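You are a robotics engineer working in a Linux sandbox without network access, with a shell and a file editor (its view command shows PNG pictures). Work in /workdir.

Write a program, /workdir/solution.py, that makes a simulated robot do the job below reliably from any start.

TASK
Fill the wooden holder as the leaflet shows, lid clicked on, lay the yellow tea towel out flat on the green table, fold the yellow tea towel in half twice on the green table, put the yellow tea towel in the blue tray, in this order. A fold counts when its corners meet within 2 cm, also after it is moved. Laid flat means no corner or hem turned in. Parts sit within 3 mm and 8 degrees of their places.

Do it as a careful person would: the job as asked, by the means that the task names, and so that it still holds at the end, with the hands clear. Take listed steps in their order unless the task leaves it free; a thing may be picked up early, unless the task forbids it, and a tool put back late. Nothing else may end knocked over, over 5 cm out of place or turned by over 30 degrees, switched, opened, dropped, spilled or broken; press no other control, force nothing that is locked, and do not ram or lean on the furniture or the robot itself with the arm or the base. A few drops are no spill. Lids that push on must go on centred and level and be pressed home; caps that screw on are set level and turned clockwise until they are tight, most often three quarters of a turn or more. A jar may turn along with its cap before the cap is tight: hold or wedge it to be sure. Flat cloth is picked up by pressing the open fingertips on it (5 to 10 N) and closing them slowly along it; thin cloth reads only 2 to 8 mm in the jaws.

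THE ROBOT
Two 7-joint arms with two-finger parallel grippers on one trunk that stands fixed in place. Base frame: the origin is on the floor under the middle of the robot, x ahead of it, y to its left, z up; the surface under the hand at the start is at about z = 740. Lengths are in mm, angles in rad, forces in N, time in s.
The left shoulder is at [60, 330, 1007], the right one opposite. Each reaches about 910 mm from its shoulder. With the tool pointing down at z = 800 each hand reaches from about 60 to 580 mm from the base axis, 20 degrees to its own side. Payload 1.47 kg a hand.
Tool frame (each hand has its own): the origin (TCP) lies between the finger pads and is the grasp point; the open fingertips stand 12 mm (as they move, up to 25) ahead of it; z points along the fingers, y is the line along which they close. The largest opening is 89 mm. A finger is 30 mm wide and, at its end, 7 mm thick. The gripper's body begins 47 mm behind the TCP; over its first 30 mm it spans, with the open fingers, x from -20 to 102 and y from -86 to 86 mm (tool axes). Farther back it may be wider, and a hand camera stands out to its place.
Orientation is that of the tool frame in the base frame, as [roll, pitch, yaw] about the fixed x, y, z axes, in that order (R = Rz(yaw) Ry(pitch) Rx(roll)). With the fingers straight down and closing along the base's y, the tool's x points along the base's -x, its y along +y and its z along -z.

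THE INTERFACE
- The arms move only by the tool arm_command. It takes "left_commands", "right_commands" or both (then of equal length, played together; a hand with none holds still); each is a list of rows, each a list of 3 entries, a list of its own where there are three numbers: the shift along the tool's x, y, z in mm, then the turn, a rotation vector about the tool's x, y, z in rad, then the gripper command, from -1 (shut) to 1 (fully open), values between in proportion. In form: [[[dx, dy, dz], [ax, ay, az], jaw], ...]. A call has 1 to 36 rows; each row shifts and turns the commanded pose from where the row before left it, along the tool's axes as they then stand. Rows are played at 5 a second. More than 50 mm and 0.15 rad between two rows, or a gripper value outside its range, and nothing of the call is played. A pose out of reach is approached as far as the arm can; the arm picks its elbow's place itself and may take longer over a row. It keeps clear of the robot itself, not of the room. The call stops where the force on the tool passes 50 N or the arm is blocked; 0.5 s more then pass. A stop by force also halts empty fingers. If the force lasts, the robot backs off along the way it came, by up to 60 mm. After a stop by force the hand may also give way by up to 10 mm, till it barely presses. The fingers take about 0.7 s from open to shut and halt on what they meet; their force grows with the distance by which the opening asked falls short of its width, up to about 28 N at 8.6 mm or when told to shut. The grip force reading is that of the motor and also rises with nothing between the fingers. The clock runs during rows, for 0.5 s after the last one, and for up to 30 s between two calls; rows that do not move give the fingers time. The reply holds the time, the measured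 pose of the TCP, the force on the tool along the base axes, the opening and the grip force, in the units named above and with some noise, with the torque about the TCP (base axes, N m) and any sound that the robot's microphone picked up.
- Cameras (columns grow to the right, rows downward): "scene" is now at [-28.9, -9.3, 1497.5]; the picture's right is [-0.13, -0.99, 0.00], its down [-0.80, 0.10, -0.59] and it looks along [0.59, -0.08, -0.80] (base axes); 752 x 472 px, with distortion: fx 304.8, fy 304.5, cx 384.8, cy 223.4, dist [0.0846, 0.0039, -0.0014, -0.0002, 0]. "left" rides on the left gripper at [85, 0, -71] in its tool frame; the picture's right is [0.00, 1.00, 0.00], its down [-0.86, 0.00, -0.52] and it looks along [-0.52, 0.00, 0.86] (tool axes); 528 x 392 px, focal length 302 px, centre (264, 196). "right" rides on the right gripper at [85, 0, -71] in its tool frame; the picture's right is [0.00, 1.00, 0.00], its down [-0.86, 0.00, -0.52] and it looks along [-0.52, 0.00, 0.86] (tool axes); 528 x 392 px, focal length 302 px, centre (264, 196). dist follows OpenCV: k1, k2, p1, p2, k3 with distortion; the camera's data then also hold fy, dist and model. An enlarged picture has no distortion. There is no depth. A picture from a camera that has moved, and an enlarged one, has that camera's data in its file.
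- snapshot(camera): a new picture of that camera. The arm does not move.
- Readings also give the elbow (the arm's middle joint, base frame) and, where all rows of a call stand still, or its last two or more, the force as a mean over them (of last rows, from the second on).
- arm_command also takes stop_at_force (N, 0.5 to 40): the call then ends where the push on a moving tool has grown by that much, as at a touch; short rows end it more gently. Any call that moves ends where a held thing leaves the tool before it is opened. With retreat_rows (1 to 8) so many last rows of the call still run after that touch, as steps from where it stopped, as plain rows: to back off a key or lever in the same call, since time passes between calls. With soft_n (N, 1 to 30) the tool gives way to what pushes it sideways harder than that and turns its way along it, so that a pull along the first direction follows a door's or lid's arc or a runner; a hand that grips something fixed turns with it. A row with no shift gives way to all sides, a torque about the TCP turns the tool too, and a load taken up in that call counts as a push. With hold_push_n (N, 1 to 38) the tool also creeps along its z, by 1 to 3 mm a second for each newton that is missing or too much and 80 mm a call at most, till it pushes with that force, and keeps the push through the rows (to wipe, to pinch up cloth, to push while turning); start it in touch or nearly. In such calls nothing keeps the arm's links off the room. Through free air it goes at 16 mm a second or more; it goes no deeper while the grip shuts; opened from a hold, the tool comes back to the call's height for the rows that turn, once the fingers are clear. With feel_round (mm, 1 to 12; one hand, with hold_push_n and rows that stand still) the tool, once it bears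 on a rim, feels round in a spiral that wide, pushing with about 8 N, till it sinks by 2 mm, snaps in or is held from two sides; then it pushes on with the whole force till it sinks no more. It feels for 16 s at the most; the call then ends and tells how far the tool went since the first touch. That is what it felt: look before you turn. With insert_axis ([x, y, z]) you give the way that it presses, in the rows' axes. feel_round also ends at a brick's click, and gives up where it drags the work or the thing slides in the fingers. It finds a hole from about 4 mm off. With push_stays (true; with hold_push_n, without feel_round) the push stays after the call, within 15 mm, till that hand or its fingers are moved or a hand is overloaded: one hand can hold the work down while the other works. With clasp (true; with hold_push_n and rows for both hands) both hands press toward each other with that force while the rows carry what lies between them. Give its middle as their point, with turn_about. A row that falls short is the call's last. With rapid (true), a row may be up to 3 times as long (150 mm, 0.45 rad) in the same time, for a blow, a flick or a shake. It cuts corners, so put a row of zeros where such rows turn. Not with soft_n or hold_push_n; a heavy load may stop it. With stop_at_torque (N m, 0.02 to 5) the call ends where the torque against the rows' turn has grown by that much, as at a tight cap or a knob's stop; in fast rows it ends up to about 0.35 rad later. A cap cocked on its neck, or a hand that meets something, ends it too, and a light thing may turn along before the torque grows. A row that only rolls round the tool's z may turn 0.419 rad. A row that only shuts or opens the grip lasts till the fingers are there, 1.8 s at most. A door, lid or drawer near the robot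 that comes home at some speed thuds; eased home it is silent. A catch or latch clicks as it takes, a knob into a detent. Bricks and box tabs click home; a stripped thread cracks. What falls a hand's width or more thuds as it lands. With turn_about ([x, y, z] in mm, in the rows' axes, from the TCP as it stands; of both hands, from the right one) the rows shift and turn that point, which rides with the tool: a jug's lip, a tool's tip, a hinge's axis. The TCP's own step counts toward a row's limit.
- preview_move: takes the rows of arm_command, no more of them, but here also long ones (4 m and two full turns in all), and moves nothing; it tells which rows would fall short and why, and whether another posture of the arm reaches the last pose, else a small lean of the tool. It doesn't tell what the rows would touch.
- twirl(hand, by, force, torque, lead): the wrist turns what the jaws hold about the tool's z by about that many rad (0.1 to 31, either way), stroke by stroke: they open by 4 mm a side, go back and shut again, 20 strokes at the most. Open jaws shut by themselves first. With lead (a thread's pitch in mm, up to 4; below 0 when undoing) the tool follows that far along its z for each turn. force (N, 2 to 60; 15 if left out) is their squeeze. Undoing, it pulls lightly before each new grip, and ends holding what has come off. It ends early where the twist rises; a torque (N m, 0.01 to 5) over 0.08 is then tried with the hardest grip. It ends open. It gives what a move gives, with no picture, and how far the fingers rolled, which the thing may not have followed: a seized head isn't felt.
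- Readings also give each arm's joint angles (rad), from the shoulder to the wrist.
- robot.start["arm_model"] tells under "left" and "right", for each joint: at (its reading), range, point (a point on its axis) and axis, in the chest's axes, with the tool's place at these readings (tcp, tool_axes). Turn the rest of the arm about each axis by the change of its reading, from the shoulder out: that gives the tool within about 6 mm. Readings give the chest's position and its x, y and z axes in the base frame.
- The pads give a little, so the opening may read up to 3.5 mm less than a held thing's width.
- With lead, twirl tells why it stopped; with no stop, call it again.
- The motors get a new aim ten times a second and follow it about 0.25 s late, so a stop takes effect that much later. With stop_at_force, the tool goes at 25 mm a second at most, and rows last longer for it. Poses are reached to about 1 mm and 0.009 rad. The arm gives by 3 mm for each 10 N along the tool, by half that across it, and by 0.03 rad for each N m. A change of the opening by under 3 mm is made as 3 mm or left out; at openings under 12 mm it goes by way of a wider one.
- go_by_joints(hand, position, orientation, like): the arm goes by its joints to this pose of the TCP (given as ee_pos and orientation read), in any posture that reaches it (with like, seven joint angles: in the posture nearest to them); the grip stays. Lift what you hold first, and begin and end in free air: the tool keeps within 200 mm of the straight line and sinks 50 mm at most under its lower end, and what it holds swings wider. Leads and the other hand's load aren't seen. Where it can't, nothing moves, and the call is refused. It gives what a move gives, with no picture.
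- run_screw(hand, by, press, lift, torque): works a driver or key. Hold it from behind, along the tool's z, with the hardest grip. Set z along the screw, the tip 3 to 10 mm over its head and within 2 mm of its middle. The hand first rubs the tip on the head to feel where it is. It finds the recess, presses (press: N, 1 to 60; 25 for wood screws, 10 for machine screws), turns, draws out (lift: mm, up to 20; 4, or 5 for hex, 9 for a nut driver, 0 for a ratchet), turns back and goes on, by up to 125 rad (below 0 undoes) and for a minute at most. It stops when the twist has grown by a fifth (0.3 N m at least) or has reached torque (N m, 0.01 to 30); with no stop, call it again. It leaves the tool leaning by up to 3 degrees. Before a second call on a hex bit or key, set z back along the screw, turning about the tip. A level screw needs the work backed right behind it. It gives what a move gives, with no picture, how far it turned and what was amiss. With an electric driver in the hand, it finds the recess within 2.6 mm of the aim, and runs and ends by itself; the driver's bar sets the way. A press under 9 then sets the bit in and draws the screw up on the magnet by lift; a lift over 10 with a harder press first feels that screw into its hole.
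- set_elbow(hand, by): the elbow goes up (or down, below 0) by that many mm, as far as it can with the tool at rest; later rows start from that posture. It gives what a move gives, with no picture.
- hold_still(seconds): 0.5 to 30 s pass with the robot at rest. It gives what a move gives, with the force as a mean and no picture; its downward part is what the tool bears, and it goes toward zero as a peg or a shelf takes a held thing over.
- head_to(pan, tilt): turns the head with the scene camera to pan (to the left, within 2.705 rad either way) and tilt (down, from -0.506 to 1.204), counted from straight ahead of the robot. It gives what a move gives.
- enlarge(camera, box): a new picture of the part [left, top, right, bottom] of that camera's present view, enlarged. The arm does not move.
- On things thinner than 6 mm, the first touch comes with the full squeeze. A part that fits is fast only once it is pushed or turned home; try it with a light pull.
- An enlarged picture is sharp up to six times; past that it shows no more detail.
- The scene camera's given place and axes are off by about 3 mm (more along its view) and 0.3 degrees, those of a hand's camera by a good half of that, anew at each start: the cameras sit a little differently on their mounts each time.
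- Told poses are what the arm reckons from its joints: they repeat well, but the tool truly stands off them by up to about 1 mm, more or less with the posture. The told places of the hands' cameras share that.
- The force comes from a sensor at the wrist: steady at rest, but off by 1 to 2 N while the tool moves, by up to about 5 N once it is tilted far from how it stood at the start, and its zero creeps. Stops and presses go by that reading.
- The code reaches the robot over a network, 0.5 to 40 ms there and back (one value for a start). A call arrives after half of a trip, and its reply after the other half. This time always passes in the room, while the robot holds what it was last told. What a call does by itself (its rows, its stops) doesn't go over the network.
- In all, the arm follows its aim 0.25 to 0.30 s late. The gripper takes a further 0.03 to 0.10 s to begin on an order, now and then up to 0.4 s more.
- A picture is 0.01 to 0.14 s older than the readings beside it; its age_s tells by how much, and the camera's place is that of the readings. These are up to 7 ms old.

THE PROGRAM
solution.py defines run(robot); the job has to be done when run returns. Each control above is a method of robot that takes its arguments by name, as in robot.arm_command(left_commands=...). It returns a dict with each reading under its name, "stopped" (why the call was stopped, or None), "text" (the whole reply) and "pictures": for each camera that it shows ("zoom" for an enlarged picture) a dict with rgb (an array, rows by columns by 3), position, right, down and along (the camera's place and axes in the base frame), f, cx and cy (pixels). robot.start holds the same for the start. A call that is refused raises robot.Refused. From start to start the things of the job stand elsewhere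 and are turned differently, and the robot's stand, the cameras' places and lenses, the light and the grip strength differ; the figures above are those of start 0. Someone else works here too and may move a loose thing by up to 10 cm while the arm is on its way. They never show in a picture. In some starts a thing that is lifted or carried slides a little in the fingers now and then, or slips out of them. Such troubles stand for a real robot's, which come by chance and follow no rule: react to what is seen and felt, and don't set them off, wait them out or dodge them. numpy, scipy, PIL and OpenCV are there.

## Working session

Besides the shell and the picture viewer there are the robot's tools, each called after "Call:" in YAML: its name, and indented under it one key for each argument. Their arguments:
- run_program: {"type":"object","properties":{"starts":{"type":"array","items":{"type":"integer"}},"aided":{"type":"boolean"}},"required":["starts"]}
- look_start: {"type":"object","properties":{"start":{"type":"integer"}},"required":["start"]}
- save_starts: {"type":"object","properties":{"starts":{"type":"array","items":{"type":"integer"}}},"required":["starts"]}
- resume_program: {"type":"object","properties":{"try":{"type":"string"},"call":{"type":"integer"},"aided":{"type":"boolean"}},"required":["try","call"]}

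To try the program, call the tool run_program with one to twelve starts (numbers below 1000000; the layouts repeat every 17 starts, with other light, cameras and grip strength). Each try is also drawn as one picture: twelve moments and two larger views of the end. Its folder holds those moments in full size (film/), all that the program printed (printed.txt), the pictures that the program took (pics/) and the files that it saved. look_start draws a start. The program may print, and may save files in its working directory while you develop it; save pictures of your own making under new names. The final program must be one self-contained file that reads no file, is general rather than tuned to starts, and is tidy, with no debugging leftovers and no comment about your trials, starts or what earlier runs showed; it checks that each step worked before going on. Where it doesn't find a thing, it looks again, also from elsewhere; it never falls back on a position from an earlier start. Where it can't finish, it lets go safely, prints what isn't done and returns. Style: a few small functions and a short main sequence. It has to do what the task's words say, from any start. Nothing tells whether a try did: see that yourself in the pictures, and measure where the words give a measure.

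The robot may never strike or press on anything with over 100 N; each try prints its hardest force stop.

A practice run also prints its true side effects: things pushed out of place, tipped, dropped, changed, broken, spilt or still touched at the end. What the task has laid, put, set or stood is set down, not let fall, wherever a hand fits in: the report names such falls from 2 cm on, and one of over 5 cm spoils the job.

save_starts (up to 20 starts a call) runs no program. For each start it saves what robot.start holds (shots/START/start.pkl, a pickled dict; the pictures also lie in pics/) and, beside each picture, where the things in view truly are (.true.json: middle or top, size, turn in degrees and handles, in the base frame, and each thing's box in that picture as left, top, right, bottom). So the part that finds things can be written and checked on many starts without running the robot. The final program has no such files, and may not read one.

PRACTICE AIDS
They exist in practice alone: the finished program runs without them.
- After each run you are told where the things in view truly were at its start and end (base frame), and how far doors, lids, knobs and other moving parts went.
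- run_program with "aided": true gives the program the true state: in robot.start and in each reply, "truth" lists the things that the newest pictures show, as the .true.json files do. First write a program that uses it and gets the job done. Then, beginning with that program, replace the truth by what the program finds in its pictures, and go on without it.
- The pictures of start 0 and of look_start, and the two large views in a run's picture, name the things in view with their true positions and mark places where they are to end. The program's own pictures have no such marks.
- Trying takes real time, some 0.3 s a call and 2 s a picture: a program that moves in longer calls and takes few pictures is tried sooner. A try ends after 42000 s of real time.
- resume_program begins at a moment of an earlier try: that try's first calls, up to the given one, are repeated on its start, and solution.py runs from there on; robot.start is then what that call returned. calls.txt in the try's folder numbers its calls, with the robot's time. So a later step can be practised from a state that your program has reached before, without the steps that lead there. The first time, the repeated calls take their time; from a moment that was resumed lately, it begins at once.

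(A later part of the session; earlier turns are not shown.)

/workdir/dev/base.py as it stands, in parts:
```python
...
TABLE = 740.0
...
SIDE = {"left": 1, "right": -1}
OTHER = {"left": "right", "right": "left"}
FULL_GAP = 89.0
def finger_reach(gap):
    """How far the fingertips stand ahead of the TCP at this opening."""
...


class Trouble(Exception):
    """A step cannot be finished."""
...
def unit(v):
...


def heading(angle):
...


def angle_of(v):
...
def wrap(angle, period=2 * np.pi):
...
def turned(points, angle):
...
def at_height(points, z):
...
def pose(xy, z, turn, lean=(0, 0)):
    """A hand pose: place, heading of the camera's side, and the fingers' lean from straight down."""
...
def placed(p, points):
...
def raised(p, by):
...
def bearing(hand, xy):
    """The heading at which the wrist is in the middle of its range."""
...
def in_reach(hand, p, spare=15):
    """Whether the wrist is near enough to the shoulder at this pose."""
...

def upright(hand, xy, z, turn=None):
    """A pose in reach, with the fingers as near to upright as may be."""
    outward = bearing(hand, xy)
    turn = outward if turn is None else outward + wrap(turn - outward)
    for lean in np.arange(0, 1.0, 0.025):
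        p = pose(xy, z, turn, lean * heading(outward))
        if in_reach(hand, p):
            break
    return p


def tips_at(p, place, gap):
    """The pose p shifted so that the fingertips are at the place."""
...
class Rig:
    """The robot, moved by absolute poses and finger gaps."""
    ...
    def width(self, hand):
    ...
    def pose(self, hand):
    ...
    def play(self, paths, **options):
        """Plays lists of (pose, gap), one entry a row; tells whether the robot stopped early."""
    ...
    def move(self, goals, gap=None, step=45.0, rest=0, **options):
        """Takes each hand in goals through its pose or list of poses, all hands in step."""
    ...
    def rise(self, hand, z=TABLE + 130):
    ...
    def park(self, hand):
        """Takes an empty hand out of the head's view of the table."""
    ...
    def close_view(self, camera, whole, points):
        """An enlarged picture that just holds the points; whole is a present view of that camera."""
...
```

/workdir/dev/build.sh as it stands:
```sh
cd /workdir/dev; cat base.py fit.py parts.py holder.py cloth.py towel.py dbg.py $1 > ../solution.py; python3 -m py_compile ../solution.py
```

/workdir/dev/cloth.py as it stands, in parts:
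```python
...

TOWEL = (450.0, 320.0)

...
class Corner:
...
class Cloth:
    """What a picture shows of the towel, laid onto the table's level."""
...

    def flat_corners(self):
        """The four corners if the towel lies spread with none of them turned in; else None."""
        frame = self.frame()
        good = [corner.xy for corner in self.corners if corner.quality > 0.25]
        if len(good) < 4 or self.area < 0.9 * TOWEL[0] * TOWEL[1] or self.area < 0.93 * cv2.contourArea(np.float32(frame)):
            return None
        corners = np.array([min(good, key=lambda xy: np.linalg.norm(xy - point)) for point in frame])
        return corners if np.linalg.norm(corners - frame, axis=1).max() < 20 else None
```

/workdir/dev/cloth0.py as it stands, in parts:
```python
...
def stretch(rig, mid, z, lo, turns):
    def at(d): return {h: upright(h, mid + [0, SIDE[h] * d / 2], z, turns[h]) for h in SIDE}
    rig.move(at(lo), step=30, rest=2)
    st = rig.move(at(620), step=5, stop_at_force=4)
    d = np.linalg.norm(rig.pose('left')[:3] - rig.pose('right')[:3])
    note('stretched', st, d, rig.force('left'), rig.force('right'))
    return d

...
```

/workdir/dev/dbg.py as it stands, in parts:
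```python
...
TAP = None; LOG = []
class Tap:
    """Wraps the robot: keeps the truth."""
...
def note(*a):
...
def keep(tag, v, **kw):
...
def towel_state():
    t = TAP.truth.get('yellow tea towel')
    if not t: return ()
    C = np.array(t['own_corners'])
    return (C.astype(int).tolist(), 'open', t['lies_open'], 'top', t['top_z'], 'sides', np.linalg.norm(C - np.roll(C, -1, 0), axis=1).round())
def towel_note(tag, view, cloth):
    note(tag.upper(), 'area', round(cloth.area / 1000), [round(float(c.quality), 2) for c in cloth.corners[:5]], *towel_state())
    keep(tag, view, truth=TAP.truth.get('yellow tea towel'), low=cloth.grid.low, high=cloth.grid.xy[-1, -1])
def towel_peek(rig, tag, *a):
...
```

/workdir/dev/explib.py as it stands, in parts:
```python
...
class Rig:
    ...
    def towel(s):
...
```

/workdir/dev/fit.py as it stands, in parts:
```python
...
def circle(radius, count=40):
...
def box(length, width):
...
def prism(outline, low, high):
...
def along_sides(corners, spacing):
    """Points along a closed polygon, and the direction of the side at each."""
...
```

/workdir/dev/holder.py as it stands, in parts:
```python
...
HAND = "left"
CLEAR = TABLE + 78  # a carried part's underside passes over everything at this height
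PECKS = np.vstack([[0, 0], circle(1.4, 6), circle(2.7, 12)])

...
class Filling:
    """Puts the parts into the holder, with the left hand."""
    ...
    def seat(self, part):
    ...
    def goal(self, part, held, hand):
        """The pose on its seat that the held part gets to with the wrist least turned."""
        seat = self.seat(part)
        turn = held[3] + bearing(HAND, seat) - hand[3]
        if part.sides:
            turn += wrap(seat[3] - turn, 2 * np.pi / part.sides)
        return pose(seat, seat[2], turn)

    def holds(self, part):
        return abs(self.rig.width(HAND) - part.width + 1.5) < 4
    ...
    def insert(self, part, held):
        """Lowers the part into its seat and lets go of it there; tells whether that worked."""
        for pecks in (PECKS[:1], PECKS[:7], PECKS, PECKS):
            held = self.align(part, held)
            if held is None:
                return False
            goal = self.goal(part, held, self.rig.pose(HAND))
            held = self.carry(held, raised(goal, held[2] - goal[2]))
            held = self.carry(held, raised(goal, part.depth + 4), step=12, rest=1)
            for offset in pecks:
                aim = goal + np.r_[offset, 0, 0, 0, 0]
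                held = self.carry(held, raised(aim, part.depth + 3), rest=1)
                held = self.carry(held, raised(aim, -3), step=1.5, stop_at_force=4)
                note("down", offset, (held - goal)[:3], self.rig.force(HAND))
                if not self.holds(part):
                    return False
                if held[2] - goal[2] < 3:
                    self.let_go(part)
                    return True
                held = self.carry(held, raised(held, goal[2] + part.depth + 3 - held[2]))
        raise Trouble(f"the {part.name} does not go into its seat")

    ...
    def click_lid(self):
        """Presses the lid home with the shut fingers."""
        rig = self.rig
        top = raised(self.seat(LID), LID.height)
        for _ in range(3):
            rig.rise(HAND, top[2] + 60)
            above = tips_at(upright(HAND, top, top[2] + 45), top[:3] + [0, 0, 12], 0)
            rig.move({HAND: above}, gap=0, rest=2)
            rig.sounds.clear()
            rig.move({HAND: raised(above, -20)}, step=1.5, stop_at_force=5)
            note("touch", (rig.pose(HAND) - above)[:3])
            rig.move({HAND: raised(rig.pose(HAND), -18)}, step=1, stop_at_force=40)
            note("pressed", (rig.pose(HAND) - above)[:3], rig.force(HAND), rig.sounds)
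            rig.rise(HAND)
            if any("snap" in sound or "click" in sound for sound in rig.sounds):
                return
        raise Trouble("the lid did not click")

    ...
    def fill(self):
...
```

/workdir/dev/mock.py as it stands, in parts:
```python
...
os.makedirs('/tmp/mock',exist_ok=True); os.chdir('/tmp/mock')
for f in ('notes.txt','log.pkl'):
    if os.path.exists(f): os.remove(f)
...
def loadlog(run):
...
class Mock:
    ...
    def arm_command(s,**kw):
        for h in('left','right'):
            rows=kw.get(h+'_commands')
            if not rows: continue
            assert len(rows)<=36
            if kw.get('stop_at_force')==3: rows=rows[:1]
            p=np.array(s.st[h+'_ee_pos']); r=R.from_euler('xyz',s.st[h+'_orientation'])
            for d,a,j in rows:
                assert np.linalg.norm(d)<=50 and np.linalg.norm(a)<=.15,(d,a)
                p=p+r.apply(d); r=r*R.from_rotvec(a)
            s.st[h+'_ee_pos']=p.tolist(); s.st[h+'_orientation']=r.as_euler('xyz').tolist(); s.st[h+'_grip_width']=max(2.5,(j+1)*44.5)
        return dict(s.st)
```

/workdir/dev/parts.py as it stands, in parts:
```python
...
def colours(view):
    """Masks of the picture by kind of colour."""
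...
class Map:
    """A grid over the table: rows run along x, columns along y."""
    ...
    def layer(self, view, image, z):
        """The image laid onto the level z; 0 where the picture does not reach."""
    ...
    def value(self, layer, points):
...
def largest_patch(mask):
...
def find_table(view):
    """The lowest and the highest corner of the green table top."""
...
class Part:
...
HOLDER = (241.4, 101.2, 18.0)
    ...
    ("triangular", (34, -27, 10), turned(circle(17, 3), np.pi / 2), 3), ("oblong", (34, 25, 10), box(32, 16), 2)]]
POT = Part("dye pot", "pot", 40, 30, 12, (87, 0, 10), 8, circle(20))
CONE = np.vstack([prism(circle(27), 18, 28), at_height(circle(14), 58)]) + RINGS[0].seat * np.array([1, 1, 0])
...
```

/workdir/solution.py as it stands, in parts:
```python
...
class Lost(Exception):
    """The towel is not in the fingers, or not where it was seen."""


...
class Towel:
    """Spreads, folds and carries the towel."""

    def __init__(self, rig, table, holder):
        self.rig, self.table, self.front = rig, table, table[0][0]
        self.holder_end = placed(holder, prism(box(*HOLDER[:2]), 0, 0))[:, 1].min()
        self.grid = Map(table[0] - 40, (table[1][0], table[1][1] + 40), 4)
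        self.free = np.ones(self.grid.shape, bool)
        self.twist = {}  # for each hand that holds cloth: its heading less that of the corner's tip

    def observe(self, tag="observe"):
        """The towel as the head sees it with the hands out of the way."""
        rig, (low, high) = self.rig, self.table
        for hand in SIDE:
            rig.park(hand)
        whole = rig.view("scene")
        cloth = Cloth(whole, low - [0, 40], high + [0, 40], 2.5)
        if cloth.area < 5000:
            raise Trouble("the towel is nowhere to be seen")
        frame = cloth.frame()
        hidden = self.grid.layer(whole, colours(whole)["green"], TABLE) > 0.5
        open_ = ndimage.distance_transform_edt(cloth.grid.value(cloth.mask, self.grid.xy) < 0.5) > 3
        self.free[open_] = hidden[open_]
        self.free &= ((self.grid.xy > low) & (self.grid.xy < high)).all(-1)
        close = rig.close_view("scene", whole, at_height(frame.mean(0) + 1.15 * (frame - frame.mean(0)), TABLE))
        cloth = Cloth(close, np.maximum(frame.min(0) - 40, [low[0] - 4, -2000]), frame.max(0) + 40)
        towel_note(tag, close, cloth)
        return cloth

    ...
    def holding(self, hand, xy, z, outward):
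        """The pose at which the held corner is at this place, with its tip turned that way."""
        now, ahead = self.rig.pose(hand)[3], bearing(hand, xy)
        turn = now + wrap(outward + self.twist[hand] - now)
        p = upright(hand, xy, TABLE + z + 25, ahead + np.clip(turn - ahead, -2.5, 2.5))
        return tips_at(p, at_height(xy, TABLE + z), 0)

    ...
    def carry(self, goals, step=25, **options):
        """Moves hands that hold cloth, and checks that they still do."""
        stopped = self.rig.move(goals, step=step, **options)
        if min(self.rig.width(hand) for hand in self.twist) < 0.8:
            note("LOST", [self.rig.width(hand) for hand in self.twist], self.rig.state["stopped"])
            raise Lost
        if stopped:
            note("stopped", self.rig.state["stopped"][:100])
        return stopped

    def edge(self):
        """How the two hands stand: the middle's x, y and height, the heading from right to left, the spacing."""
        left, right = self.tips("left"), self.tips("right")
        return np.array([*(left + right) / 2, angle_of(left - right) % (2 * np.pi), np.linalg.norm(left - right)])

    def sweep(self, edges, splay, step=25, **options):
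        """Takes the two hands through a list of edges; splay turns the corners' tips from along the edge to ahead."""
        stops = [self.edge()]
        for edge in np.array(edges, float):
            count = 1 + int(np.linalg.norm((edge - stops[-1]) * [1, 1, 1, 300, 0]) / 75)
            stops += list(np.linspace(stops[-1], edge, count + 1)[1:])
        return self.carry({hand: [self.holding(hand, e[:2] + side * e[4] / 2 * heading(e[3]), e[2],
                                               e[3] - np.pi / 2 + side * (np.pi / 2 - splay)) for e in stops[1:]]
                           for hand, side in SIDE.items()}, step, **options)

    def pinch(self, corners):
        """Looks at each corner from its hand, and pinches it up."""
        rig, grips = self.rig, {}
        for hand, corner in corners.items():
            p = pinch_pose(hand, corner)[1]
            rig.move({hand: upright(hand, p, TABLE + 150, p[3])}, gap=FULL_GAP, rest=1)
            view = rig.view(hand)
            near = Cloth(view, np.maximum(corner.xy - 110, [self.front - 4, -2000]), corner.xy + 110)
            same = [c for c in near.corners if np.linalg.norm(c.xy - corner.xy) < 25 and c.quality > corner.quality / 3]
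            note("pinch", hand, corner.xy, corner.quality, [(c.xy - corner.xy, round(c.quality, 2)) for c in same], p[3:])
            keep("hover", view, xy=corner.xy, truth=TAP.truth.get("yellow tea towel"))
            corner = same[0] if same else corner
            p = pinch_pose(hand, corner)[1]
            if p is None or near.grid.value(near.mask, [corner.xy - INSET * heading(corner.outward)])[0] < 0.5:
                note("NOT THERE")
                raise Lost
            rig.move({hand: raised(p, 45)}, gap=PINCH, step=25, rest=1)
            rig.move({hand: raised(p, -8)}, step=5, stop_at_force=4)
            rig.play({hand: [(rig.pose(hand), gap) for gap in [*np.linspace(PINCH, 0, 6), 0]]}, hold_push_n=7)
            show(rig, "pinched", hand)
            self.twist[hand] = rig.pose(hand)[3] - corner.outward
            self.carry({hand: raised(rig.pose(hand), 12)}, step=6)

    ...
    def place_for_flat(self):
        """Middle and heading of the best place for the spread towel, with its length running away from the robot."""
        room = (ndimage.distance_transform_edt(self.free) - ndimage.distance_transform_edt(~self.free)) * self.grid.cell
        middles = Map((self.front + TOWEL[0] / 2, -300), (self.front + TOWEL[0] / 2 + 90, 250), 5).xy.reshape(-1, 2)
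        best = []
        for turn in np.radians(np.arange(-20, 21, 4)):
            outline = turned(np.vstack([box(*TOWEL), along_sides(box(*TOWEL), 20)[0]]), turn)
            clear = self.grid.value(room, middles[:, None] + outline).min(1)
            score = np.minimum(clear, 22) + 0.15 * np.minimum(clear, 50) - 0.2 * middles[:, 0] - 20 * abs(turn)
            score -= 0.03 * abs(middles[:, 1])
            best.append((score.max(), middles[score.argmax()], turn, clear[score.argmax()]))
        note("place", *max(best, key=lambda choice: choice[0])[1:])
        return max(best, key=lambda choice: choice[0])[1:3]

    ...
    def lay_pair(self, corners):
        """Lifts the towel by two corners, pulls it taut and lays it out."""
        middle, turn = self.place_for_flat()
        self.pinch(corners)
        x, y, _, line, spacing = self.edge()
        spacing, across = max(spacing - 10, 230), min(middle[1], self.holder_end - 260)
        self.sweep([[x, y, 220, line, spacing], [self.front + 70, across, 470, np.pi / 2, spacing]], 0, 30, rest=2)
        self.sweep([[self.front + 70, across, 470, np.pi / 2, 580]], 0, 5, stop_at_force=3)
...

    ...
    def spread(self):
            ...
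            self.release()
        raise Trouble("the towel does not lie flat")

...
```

View /workdir/view/m.png

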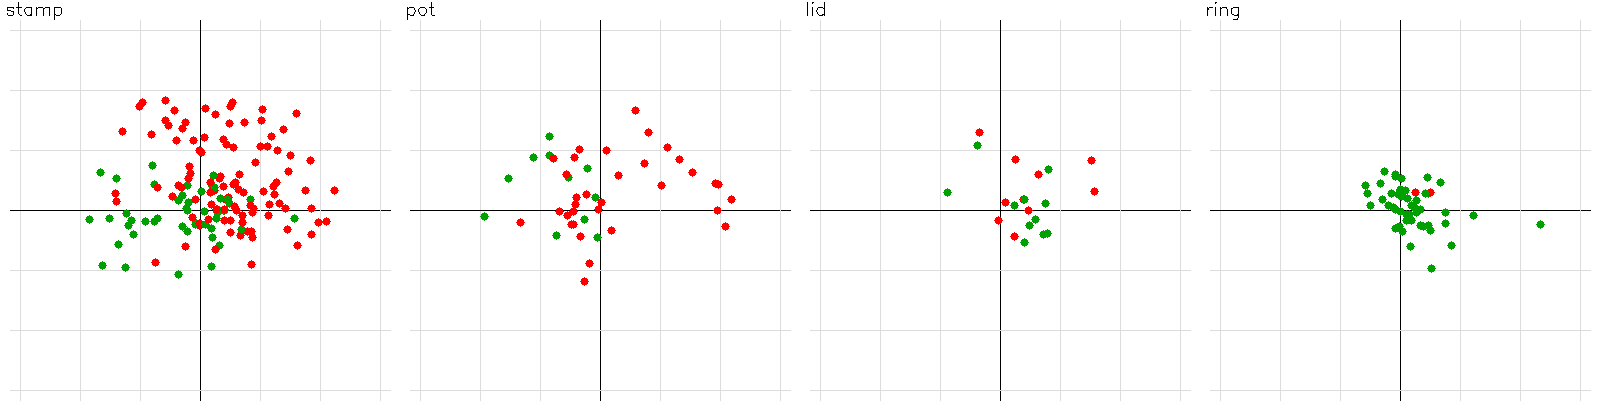

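```bash
cd /workdir/dev; python3 - <<'EOF'
s=open('holder.py').read()
s=s.replace("PECKS = np.vstack([[0, 0], circle(1.4, 6), circle(2.7, 12)])","PECKS = np.vstack([[0, 0], circle(1, 6), circle(1.9, 12), circle(2.8, 16)]) - [0.9, 0]  # in the hand's axes")
s=s.replace("""        turn = held[3] + bearing(HAND, seat) - hand[3]
        if part.sides:
            turn += wrap(seat[3] - turn, 2 * np.pi / part.sides)
""","""        turn = held[3] + bearing(HAND, seat) - hand[3]
        if part.sides:
            turn += wrap(seat[3] - turn, 2 * np.pi / part.sides)
        elif part.kind != "ring":  # the fingers pass between the stamps' stems
            turn += wrap(seat[3] - bearing(HAND, seat), np.pi / 2)
""")
s=s.replace("for pecks in (PECKS[:1], PECKS[:7], PECKS, PECKS):","for pecks in (PECKS[:7], PECKS[:19], PECKS):")
s=s.replace("            for offset in pecks:\n","            for offset in turned(pecks, self.rig.pose(HAND)[3]):\n")
s=s.replace('note("down", offset, (held - goal)[:3], self.rig.force(HAND))','note("down", offset, (held - goal)[:3], self.rig.force(HAND), self.rig.width(HAND), (self.rig.state["stopped"] or "")[:60])')
a=s.index("            rig.move({HAND: raised(rig.pose(HAND), -18)}"); b=s.index('        raise Trouble("the lid did not click")')
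s=s[:a]+'''            for _ in range(14):
                force = rig.force(HAND)
                if rig.sounds or np.linalg.norm(force) > 41:
                    break
                rig.move({HAND: rig.pose(HAND) + np.r_[0.15 * force[:2], -2.5, 0, 0, 0]}, step=1)
                note("pressed", (rig.pose(HAND) - above)[:3], rig.force(HAND), rig.sounds, rig.state["stopped"])
            rig.rise(HAND)
            if any("snap" in sound or "click" in sound for sound in rig.sounds):
                return
'''+s[b:]
open('holder.py','w').write(s)
s=open('parts.py').read()
s=s.replace('POT = Part("dye pot", "pot", 40, 30, 12,','POT = Part("dye pot", "pot", 40, 30, 14,')
open('parts.py','w').write(s)
s=open('base.py').read()
s=s.replace("def upright(hand, xy, z, turn=None):","def upright(hand, xy, z, turn=None, least=0.0):").replace("for lean in np.arange(0, 1.0, 0.025):","for lean in np.arange(least, 1.0, 0.025):")
open('base.py','w').write(s)
s=open('cloth.py').read()
s=s.replace("TOWEL = (450.0, 320.0)","TOWEL = (450.0, 300.0)")
s=s[:s.index("    def flat_corners")]+'''    def oblong(self):
        """The outline's four outermost points in the order near left, near right, far right, far left."""
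        frame, points = self.frame(), self.outline()
        ways = [unit(unit(frame[k] - frame[k - 1]) + unit(frame[k] - frame[k - 3])) for k in range(4)]
        ways.sort(key=lambda way: (angle_of(way) - np.pi / 2) % (2 * np.pi))
        return [Corner(points[np.argmax(points @ way)], angle_of(way), 0.2) for way in ways]

    def sides(self):
        """Lengths of the near, right, far and left side."""
        points = np.array([corner.xy for corner in self.oblong()])
        return np.linalg.norm(points - np.roll(points, -1, axis=0), axis=1)

    def is_flat(self):
        """Whether the towel lies spread lengthwise, with no corner or hem turned in."""
        short = self.sides() - [TOWEL[1], TOWEL[0]] * 2
        return short.min() > -12 and short.max() < 20 and self.area > 0.96 * TOWEL[0] * TOWEL[1]
'''
open('cloth.py','w').write(s)
s=open('dbg.py').read()
s=s.replace("'area', round(cloth.area / 1000),","'area', round(cloth.area / 1000), cloth.sides().round(),")
open('dbg.py','w').write(s)
EOF
cat > towel.py <<'EOF'


# ---------------------------------------------------------------- handling the towel

RNG = np.random.default_rng()
TRY = dict(gap=44.0, inset=32.0, force=7)


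class Lost(Exception):
    """The towel is not in the fingers, or not where it was seen."""


def pinch_pose(hand, xy, outward, z=TABLE):
    """The effort and the hand's pose with the fingertips down at xy, closing across the heading if they can."""
    ahead, choices = bearing(hand, xy), []
    for flip, skew in product((0, np.pi), np.arange(-3, 4) * np.pi / 12):
        twist = wrap(outward + flip + skew - ahead)
        later = twist + wrap(SIDE[hand] * np.pi / 2 - outward) + ahead + SIDE[hand] * 0.5
        way = heading(ahead + twist) * np.sign(np.cos(twist))
        for pitch in np.arange(0, 0.6, 0.05):
            place = at_height(xy + 12 * np.sin(pitch) * way, z + 15 * np.sin(pitch))
            p = tips_at(pose(xy, 0, ahead + twist, pitch * way), place, TRY["gap"])
            if abs(twist) < 2.5 and in_reach(hand, raised(p, 50)):
                stoop = pitch * (4 if np.cos(twist) > 0 else 8)
                choices.append((stoop + abs(skew) + 0.3 * max(abs(twist), abs(later)), p))
                break
    return min(choices, key=lambda choice: choice[0], default=(np.inf, None))


def inside(corner):
    return corner.xy - TRY["inset"] * heading(corner.outward)


def crowding(hand, xy, other):
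    """How far a hand leans toward its shoulder to make room for the other arm, which reaches past it."""
    return 0.6 * np.clip(2 - SIDE[hand] * (xy[1] - other[1]) / 100, 0, 1) * np.clip((other[0] - xy[0]) / 100, 0, 1)


class Towel:
    """Spreads, folds and carries the towel."""

    def __init__(self, rig, table, holder):
        self.rig, self.table, self.front = rig, table, table[0][0]
        self.holder_end = placed(holder, prism(box(*HOLDER[:2]), 0, 0))[:, 1].min()
        self.grid = Map(table[0] - 40, table[1] + 40, 4)
        self.free = np.ones(self.grid.shape, bool)
        self.twist = {}  # for each hand that holds cloth: its heading less that of the corner's tip

    def observe(self, tag="observe"):
        """The towel as the head sees it with the hands out of the way."""
        rig, (low, high) = self.rig, self.table
        for hand in SIDE:
            rig.park(hand)
        whole = rig.view("scene")
        cloth = Cloth(whole, low - [0, 40], high + [0, 40], 2.5)
        if cloth.area < 5000:
            raise Trouble("the towel is nowhere to be seen")
        frame = cloth.frame()
        bare = ndimage.distance_transform_edt(cloth.grid.value(cloth.mask, self.grid.xy) < 0.5) > 3
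        self.free[bare] = self.grid.layer(whole, colours(whole)["green"], TABLE)[bare] > 0.5
        self.free &= ((self.grid.xy > low) & (self.grid.xy < high)).all(-1)
        close = rig.close_view("scene", whole, at_height(frame.mean(0) + 1.15 * (frame - frame.mean(0)), TABLE))
        cloth = self.cloth_in(close, frame.min(0) - 40, frame.max(0) + 40)
        towel_note(tag, close, cloth)
        return cloth

    def cloth_in(self, view, low, high):
        return Cloth(view, np.maximum(low, [self.front - 4, -np.inf]), high)

    # -- holding

    def holding(self, hand, xy, z, outward, lean=0.0):
        """The pose at which the held corner is at this place, with its tip turned that way."""
        now, ahead = self.rig.pose(hand)[3], bearing(hand, xy)
        turn = now + wrap(outward + self.twist[hand] - now)
        p = upright(hand, xy, TABLE + z + 25, ahead + np.clip(turn - ahead, -2.5, 2.5), lean)
        return tips_at(p, at_height(xy, TABLE + z), 0)

    def tips(self, hand):
        return placed(self.rig.pose(hand), [0, 0, -finger_reach(0)]) - [0, 0, TABLE]

    def holds(self, hand):
        return self.rig.width(hand) > 0.8

    def carry(self, goals, step=25, **options):
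        """Moves hands that hold cloth, and checks that they still do."""
        stopped = self.rig.move(goals, step=step, **options)
        if not all(map(self.holds, self.twist)):
            note("LOST", [self.rig.width(hand) for hand in self.twist], self.rig.state["stopped"])
            raise Lost
        if stopped and "stop_at_force" not in options:
            note("stopped", self.rig.state["stopped"][:100])

    def edge(self):
        """How the two hands stand: the middle's x, y and height, the heading from right to left, the spacing."""
        left, right = self.tips("left"), self.tips("right")
        line = np.pi / 2 + wrap(angle_of(left - right) - np.pi / 2)
        return np.array([*(left + right) / 2, line, np.linalg.norm(left - right)])

    def sweep(self, edges, splay, step=25, lean=0.0, **options):
        """Takes the two hands through a list of edges; splay turns the corners' tips from along the edge to ahead."""
        stops, goals = [self.edge()], {hand: [] for hand in SIDE}
        for edge in np.array(edges, float):
            count = 1 + int(np.linalg.norm((edge - stops[-1]) * [1, 1, 1, 300, 0]) / 75)
            stops += list(np.linspace(stops[-1], edge, count + 1)[1:])
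        for (x, y, z, line, spacing), (hand, side) in product(stops[1:], SIDE.items()):
            own, other = [x, y] + side * spacing / 2 * np.outer([1, -1], heading(line))
            outward = line - np.pi / 2 + side * (np.pi / 2 - splay)
            goals[hand].append(self.holding(hand, own, z, outward, max(lean, crowding(hand, own, other))))
        self.carry(goals, step, **options)

    def pinch_at(self, hand, p):
        """Presses the open fingertips on the cloth and closes them along it; tells whether they hold it."""
        rig = self.rig
        rig.move({hand: raised(p, 40)}, gap=TRY["gap"], step=25, rest=1)
        rig.move({hand: raised(p, -8)}, step=5, stop_at_force=4)
        z0, t0 = rig.pose(hand)[2], TAP.t
        rig.play({hand: [(rig.pose(hand), gap) for gap in [*np.linspace(TRY["gap"], 0, 7), 0]]}, hold_push_n=TRY["force"])
        w, z1, t1 = rig.width(hand), rig.pose(hand)[2], TAP.t
        rig.move({hand: raised(rig.pose(hand), 16)}, step=8)
        note("PINCHED", hand, *TRY.values(), "ok" if self.holds(hand) else "EMPTY", z0 - p[2], z1 - p[2], t1 - t0, w, rig.width(hand), p[3:])
        return self.holds(hand)

    def pinch_corner(self, hand, corner):
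        """Finds the corner again with the hand's camera and pinches it up."""
        rig = self.rig
        for _ in range(3):
            p = pinch_pose(hand, inside(corner), corner.outward)[1]
            if p is None:
                break
            rig.move({hand: upright(hand, p, TABLE + 150, p[3])}, gap=FULL_GAP, rest=1)
            view = rig.view(hand)
            near = self.cloth_in(view, corner.xy - 110, corner.xy + 110)
            misses = [(np.linalg.norm(c.xy - corner.xy) + 25 * abs(wrap(c.outward - corner.outward)) - 20 * c.quality, c)
                      for c in near.corners]
            miss, seen = min(misses, key=lambda pair: pair[0], default=(np.inf, None))
            note("pinch", hand, corner.xy, corner.quality, miss, *((seen.xy - corner.xy, seen.quality) if seen else ()))
            keep("hover", view, xy=corner.xy, truth=TAP.truth.get("yellow tea towel"))
            if miss > (25 if corner.quality >= 0.2 else 50):
                break
            corner = Corner(seen.xy, corner.outward if corner.quality == 0.2 else seen.outward, corner.quality)
            p = pinch_pose(hand, inside(corner), corner.outward)[1]
            if p is not None and self.pinch_at(hand, p):
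                self.twist[hand] = rig.pose(hand)[3] - corner.outward
                return corner
            rig.move({hand: raised(rig.pose(hand), 60)}, gap=TRY["gap"])
        note("NOT THERE")
        raise Lost

    def pinch(self, corners):
        """Pinches up a corner with each hand, the nearer one first."""
        for hand in sorted(corners, key=lambda hand: corners[hand].xy[0]):
            corner = self.pinch_corner(hand, corners[hand])
            lean = crowding(hand, corner.xy, corners[OTHER[hand]].xy)
            if lean > 0:
                self.carry({hand: self.holding(hand, inside(corner), 22, corner.outward, lean)})

    def release(self):
        """Opens the fingers that hold cloth and lifts them off it."""
        rig, hands = self.rig, list(self.twist)
        self.twist = {}
        if hands:
            note("   release at", [self.tips(hand) for hand in hands])
            rig.move({hand: rig.pose(hand) for hand in hands}, gap=TRY["gap"] + 6, rest=2)
            rig.move({hand: raised(rig.pose(hand), 60) for hand in hands}, step=30)

    def put_down(self):
        """After a mishap, brings whatever is still held down onto the free middle of the table."""
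        for hand in list(self.twist):
            if not self.holds(hand):
                del self.twist[hand]
                self.rig.park(hand)
        for hand in self.twist:
            here, (middle, _) = self.tips(hand), self.place_for_flat()
            if here[2] > 45 or here[0] < self.front:
                stops = [(here[:2], max(here[2], 300)), ((self.front + 40, middle[1]), 560), (middle + [110, 0], 30)]
                self.rig.move({hand: [self.holding(hand, xy, z, SIDE[hand] * 1.2) for xy, z in stops]}, step=25)
        self.release()

    # -- spreading

    def place_for_flat(self):
        """Middle and heading of the best place for the spread towel, with its length running away from the robot."""
        room = (ndimage.distance_transform_edt(self.free) - ndimage.distance_transform_edt(~self.free)) * self.grid.cell
        middles = Map((self.front + TOWEL[0] / 2, -300), (self.front + TOWEL[0] / 2 + 90, 250), 5).xy.reshape(-1, 2)
        best = []
        for turn in np.radians(np.arange(-20, 21, 4)):
            outline = turned(np.vstack([box(*TOWEL), along_sides(box(*TOWEL), 20)[0]]), turn)
            clear = self.grid.value(room, middles[:, None] + outline).min(1)
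            score = np.minimum(clear, 25) + 0.15 * np.minimum(clear, 50) - 0.2 * middles[:, 0] - 20 * abs(turn)
            score -= 0.03 * abs(middles[:, 1])
            best.append((score.max(), middles[score.argmax()], turn, clear[score.argmax()]))
        note("place", *max(best, key=lambda choice: choice[0])[1:])
        return max(best, key=lambda choice: choice[0])[1:3]

    def effort(self, hand, corner):
        spot = inside(corner)
        return pinch_pose(hand, spot, corner.outward)[0] if spot[0] > self.front + 16 else np.inf

    def choose_pair(self, cloth, chance):
        """Two pointed places for the two hands: true corners if possible, and best the ends of a short hem."""
        efforts = {(hand, k): self.effort(hand, c) for hand in SIDE for k, c in enumerate(cloth.corners)}
        choices = []
        for (i, a), (j, b) in permutations(enumerate(cloth.corners), 2):
            line, apart = angle_of(a.xy - b.xy), np.linalg.norm(inside(a) - inside(b))
            good, poor = sorted((a, b), key=lambda corner: -corner.quality)
            on_hem = abs(abs(wrap(good.outward - angle_of(good.xy - poor.xy))) - np.pi / 4) < 0.25
            worth = np.tanh(3 * a.quality) + np.tanh(3 * b.quality) + 0.002 * min(apart, 260) + 0.5 * (apart > 440)
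            worth += 1.5 * (good.quality > 0.3 and on_hem and abs(np.linalg.norm(a.xy - b.xy) - TOWEL[1]) < 22)
            worth += 0.3 * np.sin(line) - 0.15 * (efforts["left", i] + efforts["right", j]) + chance * RNG.random()
            if apart > 150 and np.sin(line) > -0.25 and worth > -np.inf:
                choices.append((worth, {"left": a, "right": b}))
        if not choices:
            raise Trouble("the towel is out of reach")
        return max(choices, key=lambda choice: choice[0])[1]

    def lay_pair(self, corners):
        """Lifts the towel by two corners, pulls it taut and lays it out."""
        middle, turn = self.place_for_flat()
        self.pinch(corners)
        x, y, _, line, spacing = self.edge()
        spacing, across = max(spacing - 10, 170), min(middle[1], self.holder_end - 260)
        self.sweep([[x, y, 200, line, spacing], [self.front + 70, across, 470, np.pi / 2, spacing]], 0, 30, rest=2)
        self.sweep([[self.front + 70, across, 470, np.pi / 2, 540]], 0, 5, stop_at_force=2.5)
        spacing = self.edge()[4] - 6
        towel_peek(self.rig, "stretched", spacing)
        if spacing < TOWEL[1] + 30:
            start = middle - (middle[0] - self.front + 70) / np.cos(turn) * heading(turn)
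            end = middle + (TOWEL[0] / 2 - 0.7 * TRY["inset"]) * heading(turn)
            line = turn + np.pi / 2
            self.sweep([[*start, 480, line, spacing], [*start, 230, line, spacing]], np.pi / 4, 30, rest=2)
            self.sweep([[*(end - 60 * heading(turn)), 45, line, spacing], [*end, 16, line, spacing]], np.pi / 4, 20)
        else:
            depth = TOWEL[0] * TOWEL[1] / (spacing + 40) + 20
            y = min(middle[1], self.holder_end - (190 if spacing > TOWEL[0] else spacing / 2 + 50))
            self.sweep([[self.front + depth + 60, y, depth + 20, np.pi / 2, spacing]], 0, 30, rest=3)
            self.sweep([[self.front + depth + 10, y, depth - 60, np.pi / 2, spacing],
                        [self.front + 60, y, 32, np.pi / 2, spacing - 15]], -0.6, 20)
        towel_peek(self.rig, "laid", spacing)
        self.release()

    def spread(self):
        """Works on the towel till it lies flat; gives what is seen of it then."""
        for attempt in range(8):
            cloth = self.observe()
            if cloth.is_flat():
                return cloth
            TRY.update(zip(("gap", "inset"), [(30, 26), (40, 30), (44, 36), (60, 38)][RNG.integers(4)]), force=int(RNG.choice([6, 9])))
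            try:
                self.lay_pair(self.choose_pair(cloth, 0.1 * attempt))
            except Lost:
                self.put_down()
        raise Trouble("the towel does not lie flat")

    # -- folding

    def fold_onto(self, left, right, way, height):
        """Brings the held corners over the top and down onto these two; way is +1 if that is ahead of the edge."""
        line, inset = np.pi / 2 + wrap(angle_of(left - right) - np.pi / 2), 0.7 * TRY["inset"]
        ahead, spacing = way * heading(line - np.pi / 2), self.edge()[4]
        end = (left + right) / 2 - inset * ahead
        self.sweep([[*(end - height * ahead), 0.85 * height, line, spacing]], 0, 20)
        self.sweep([[*(end - 30 * ahead), 40, line, spacing], [*end, 18, line, spacing]], way * np.pi / 4, 15, rest=1)
        towel_peek(self.rig, "over", left, right)
        self.release()

    def fold_lengthwise(self, cloth):
        """Draws the near half toward the robot, and folds it onto the far half."""
        near_left, near_right, far_right, far_left = cloth.oblong()
        self.pinch({"left": near_left, "right": near_right})
        x, y, _, line, spacing = self.edge()
        ahead, half = heading(line - np.pi / 2), TOWEL[0] / 2 - 0.7 * TRY["inset"]
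        crease = np.array([x, y]) + half * ahead
        draw = (crease[0] - self.front - 45) / ahead[0]
        crease -= draw * ahead
        spacing = TOWEL[1] - 1.41 * TRY["inset"] + 4
        self.sweep([[x - 10, y, 50, line, spacing], [*(crease - 0.97 * half * ahead), 50, line, spacing]], -np.pi / 4, 20)
        towel_peek(self.rig, "drawn", draw)
        self.sweep([[*crease, 0.85 * half, line, spacing]], -np.pi / 4, 20, lean=0.55, rest=2)
        targets = []
        for hand, corner in (("left", far_left), ("right", far_right)):
            xy, view = corner.xy - draw * ahead, self.rig.view(hand)
            near = [c for c in self.cloth_in(view, xy - 100, xy + 100).corners if np.linalg.norm(c.xy - xy) < 60]
            note("target", xy, [(c.xy - xy, round(c.quality, 2)) for c in near], *towel_state())
            keep("target", view, xy=xy, truth=TAP.truth.get("yellow tea towel"))
            targets.append(near[0].xy if near else xy)
        self.fold_onto(*targets, 1, half)

    def fold_crosswise(self, cloth):
        """Folds the left half of the doubled towel onto its right half."""
        near_left, near_right, far_right, far_left = cloth.oblong()
        near_hand = min(SIDE, key=lambda hand: self.effort(hand, near_left) + self.effort(OTHER[hand], far_left))
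        self.pinch({near_hand: near_left, OTHER[near_hand]: far_left})
        ends = {near_hand: near_right.xy, OTHER[near_hand]: far_right.xy}
        self.fold_onto(ends["left"], ends["right"], -SIDE[near_hand], TOWEL[1] / 2 - 0.7 * TRY["inset"])

    # -- putting it away

    def find_tray(self):
        """The tray's middle and the heading of its length."""
        view, grid = self.rig.view("scene"), Map(self.table[0] - 60, self.table[1] + 60, 2.5)
        blue = largest_patch(ndimage.binary_opening(grid.layer(view, colours(view)["blue"], TABLE + 22) > 0.5))
        if blue.sum() * grid.cell ** 2 < 20000:
            raise Trouble("the tray is nowhere to be seen")
        frame = cv2.boxPoints(cv2.minAreaRect(np.float32(grid.xy[blue]))).astype(float)
        return frame.mean(0), angle_of(max(frame[1] - frame[0], frame[2] - frame[1], key=np.linalg.norm))

    def put_away(self, cloth):
        """Pinches up the folded towel in its middle and sets it down in the tray."""
        rig, hand, corners = self.rig, "right", cloth.oblong()
        middle, length = np.mean([c.xy for c in corners], axis=0), angle_of(corners[3].xy - corners[0].xy)
        tray, turn = self.find_tray()
        note("tray", tray, turn, TAP.truth.get("tray"))
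        p = pinch_pose(hand, middle, length)[1]
        rig.move({hand: upright(hand, p, TABLE + 150, p[3])})
        if not self.pinch_at(hand, p):
            raise Lost
        self.twist[hand] = rig.pose(hand)[3] - length
        turn = length + wrap(turn - length, np.pi)
        self.carry({hand: [self.holding(hand, middle, 170, length), self.holding(hand, tray, 170, turn)]}, 20, rest=3)
        towel_peek(rig, "over the tray")
        self.carry({hand: self.holding(hand, tray, 35, turn)}, 12)
        self.carry({hand: self.holding(hand, tray, 0, turn)}, 4, stop_at_force=3)
        self.release()
EOF
cat > e5.py <<'EOF'
def run(robot):
    robot = Tap(robot); rig = Rig(robot)
    rig.park('right'); rig.park('left')
    table = find_table(rig.view('scene'))
    f = Filling(rig, table)
    try:
        f.fill()
    except Trouble as e:
        note('TROUBLE', e); print(e); return
    note('PART1 DONE real', time.time()-robot.t0, 'scene error', rig.scene_error, 'holder', f.holder)
    rig.park('left')
    table = find_table(rig.view('scene'))
    t = Towel(rig, table, f.holder)
    try:
        c = t.spread(); note('FLAT'); print('flat')
        TRY.update(gap=40, inset=30, force=8)
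        t.fold_lengthwise(c); c = t.observe('fold1')
        t.fold_crosswise(c); c = t.observe('fold2')
        TRY.update(gap=60)
        t.put_away(c); t.observe('tray')
    except (Trouble, Lost) as e:
        note('TROUBLE', e); print(e)
    note('real', time.time()-robot.t0)
EOF
sh build.sh e5.py
cat > /tmp/t1.py <<'EOF'
exec(open('/workdir/dev/mock.py').read())
L=loadlog('009_start11')
H=[d for d in L if d['tag']=='compare'][-1]['holder']
m=Tap(Mock([d for d in L if d['tag']=='peek laid'])); rig=Rig(m)
table=find_table(rig.view('scene')); t=Towel(rig,table,H); t.observe(); print(t.find_tray())
for n in (282,392,410):
    m._r.pics=[d for d in L if d['n']==n]
    c=Cloth(rig.view('scene'),*table); pair=t.choose_pair(c,0); print(n,{h:k.xy for h,k in pair.items()},c.is_flat(),c.sides(),c.area)
t.lay_pair(pair); t.pinch(pair); t.sweep([[400,0,300,1.57,300]],0); t.put_down()
t.fold_lengthwise(c); t.find_tray=lambda:(np.array([600,-450.]),0.1); t.put_away(c)
for k in c.corners: k.xy=k.xy
c.oblong=lambda o=c.oblong(): o
t.pinch_corner=lambda h,k:(t.pinch_at(h,pinch_pose(h,k.xy*[.6,1],k.outward)[1]),t.twist.__setitem__(h,0),k)[2]
t.fold_crosswise(c)
print(len(open('notes.txt').read()))
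EOF
python3 /tmp/t1.py 2>&1 | cut -c1-220
```

```text
Traceback (most recent call last):
  File "/tmp/t1.py", line 5, in <module>
    table=find_table(rig.view('scene')); t=Towel(rig,table,H); t.observe(); print(t.find_tray())
                                           ~~~~~^^^^^^^^^^^^^
  File "<string>", line 1069, in __init__
TypeError: 'NoneType' object is not subscriptable
```

```bash
cd /workdir/dev; sed -i "s/table=find_table(rig.view('scene')); t=Towel(rig,table,H); t.observe(); print(t.find_tray())/table=(np.array([425.,-690]),np.array([1105.,490])); t=Towel(rig,table,H); t.observe(); print(t.find_tray())/" /tmp/t1.py; python3 /tmp/t1.py 2>&1 | cut -c1-220
```

```text
(array([ 690.76, -459.31]), np.float64(0.33029731735152534))
282 {'left': array([682.36, -27.58]), 'right': array([ 549.1, -233.9])} False [ 80.5  252.47 115.39 269.84] 36429.6875
392 {'left': array([431.56, -10.79]), 'right': array([ 482.27, -325.36])} False [308.13 443.38 284.73 447.94] 140159.375
410 {'left': array([431.08, -15.61]), 'right': array([ 458.58, -316.84])} True [301.89 447.31 294.34 439.5 ] 138109.375
1972
```

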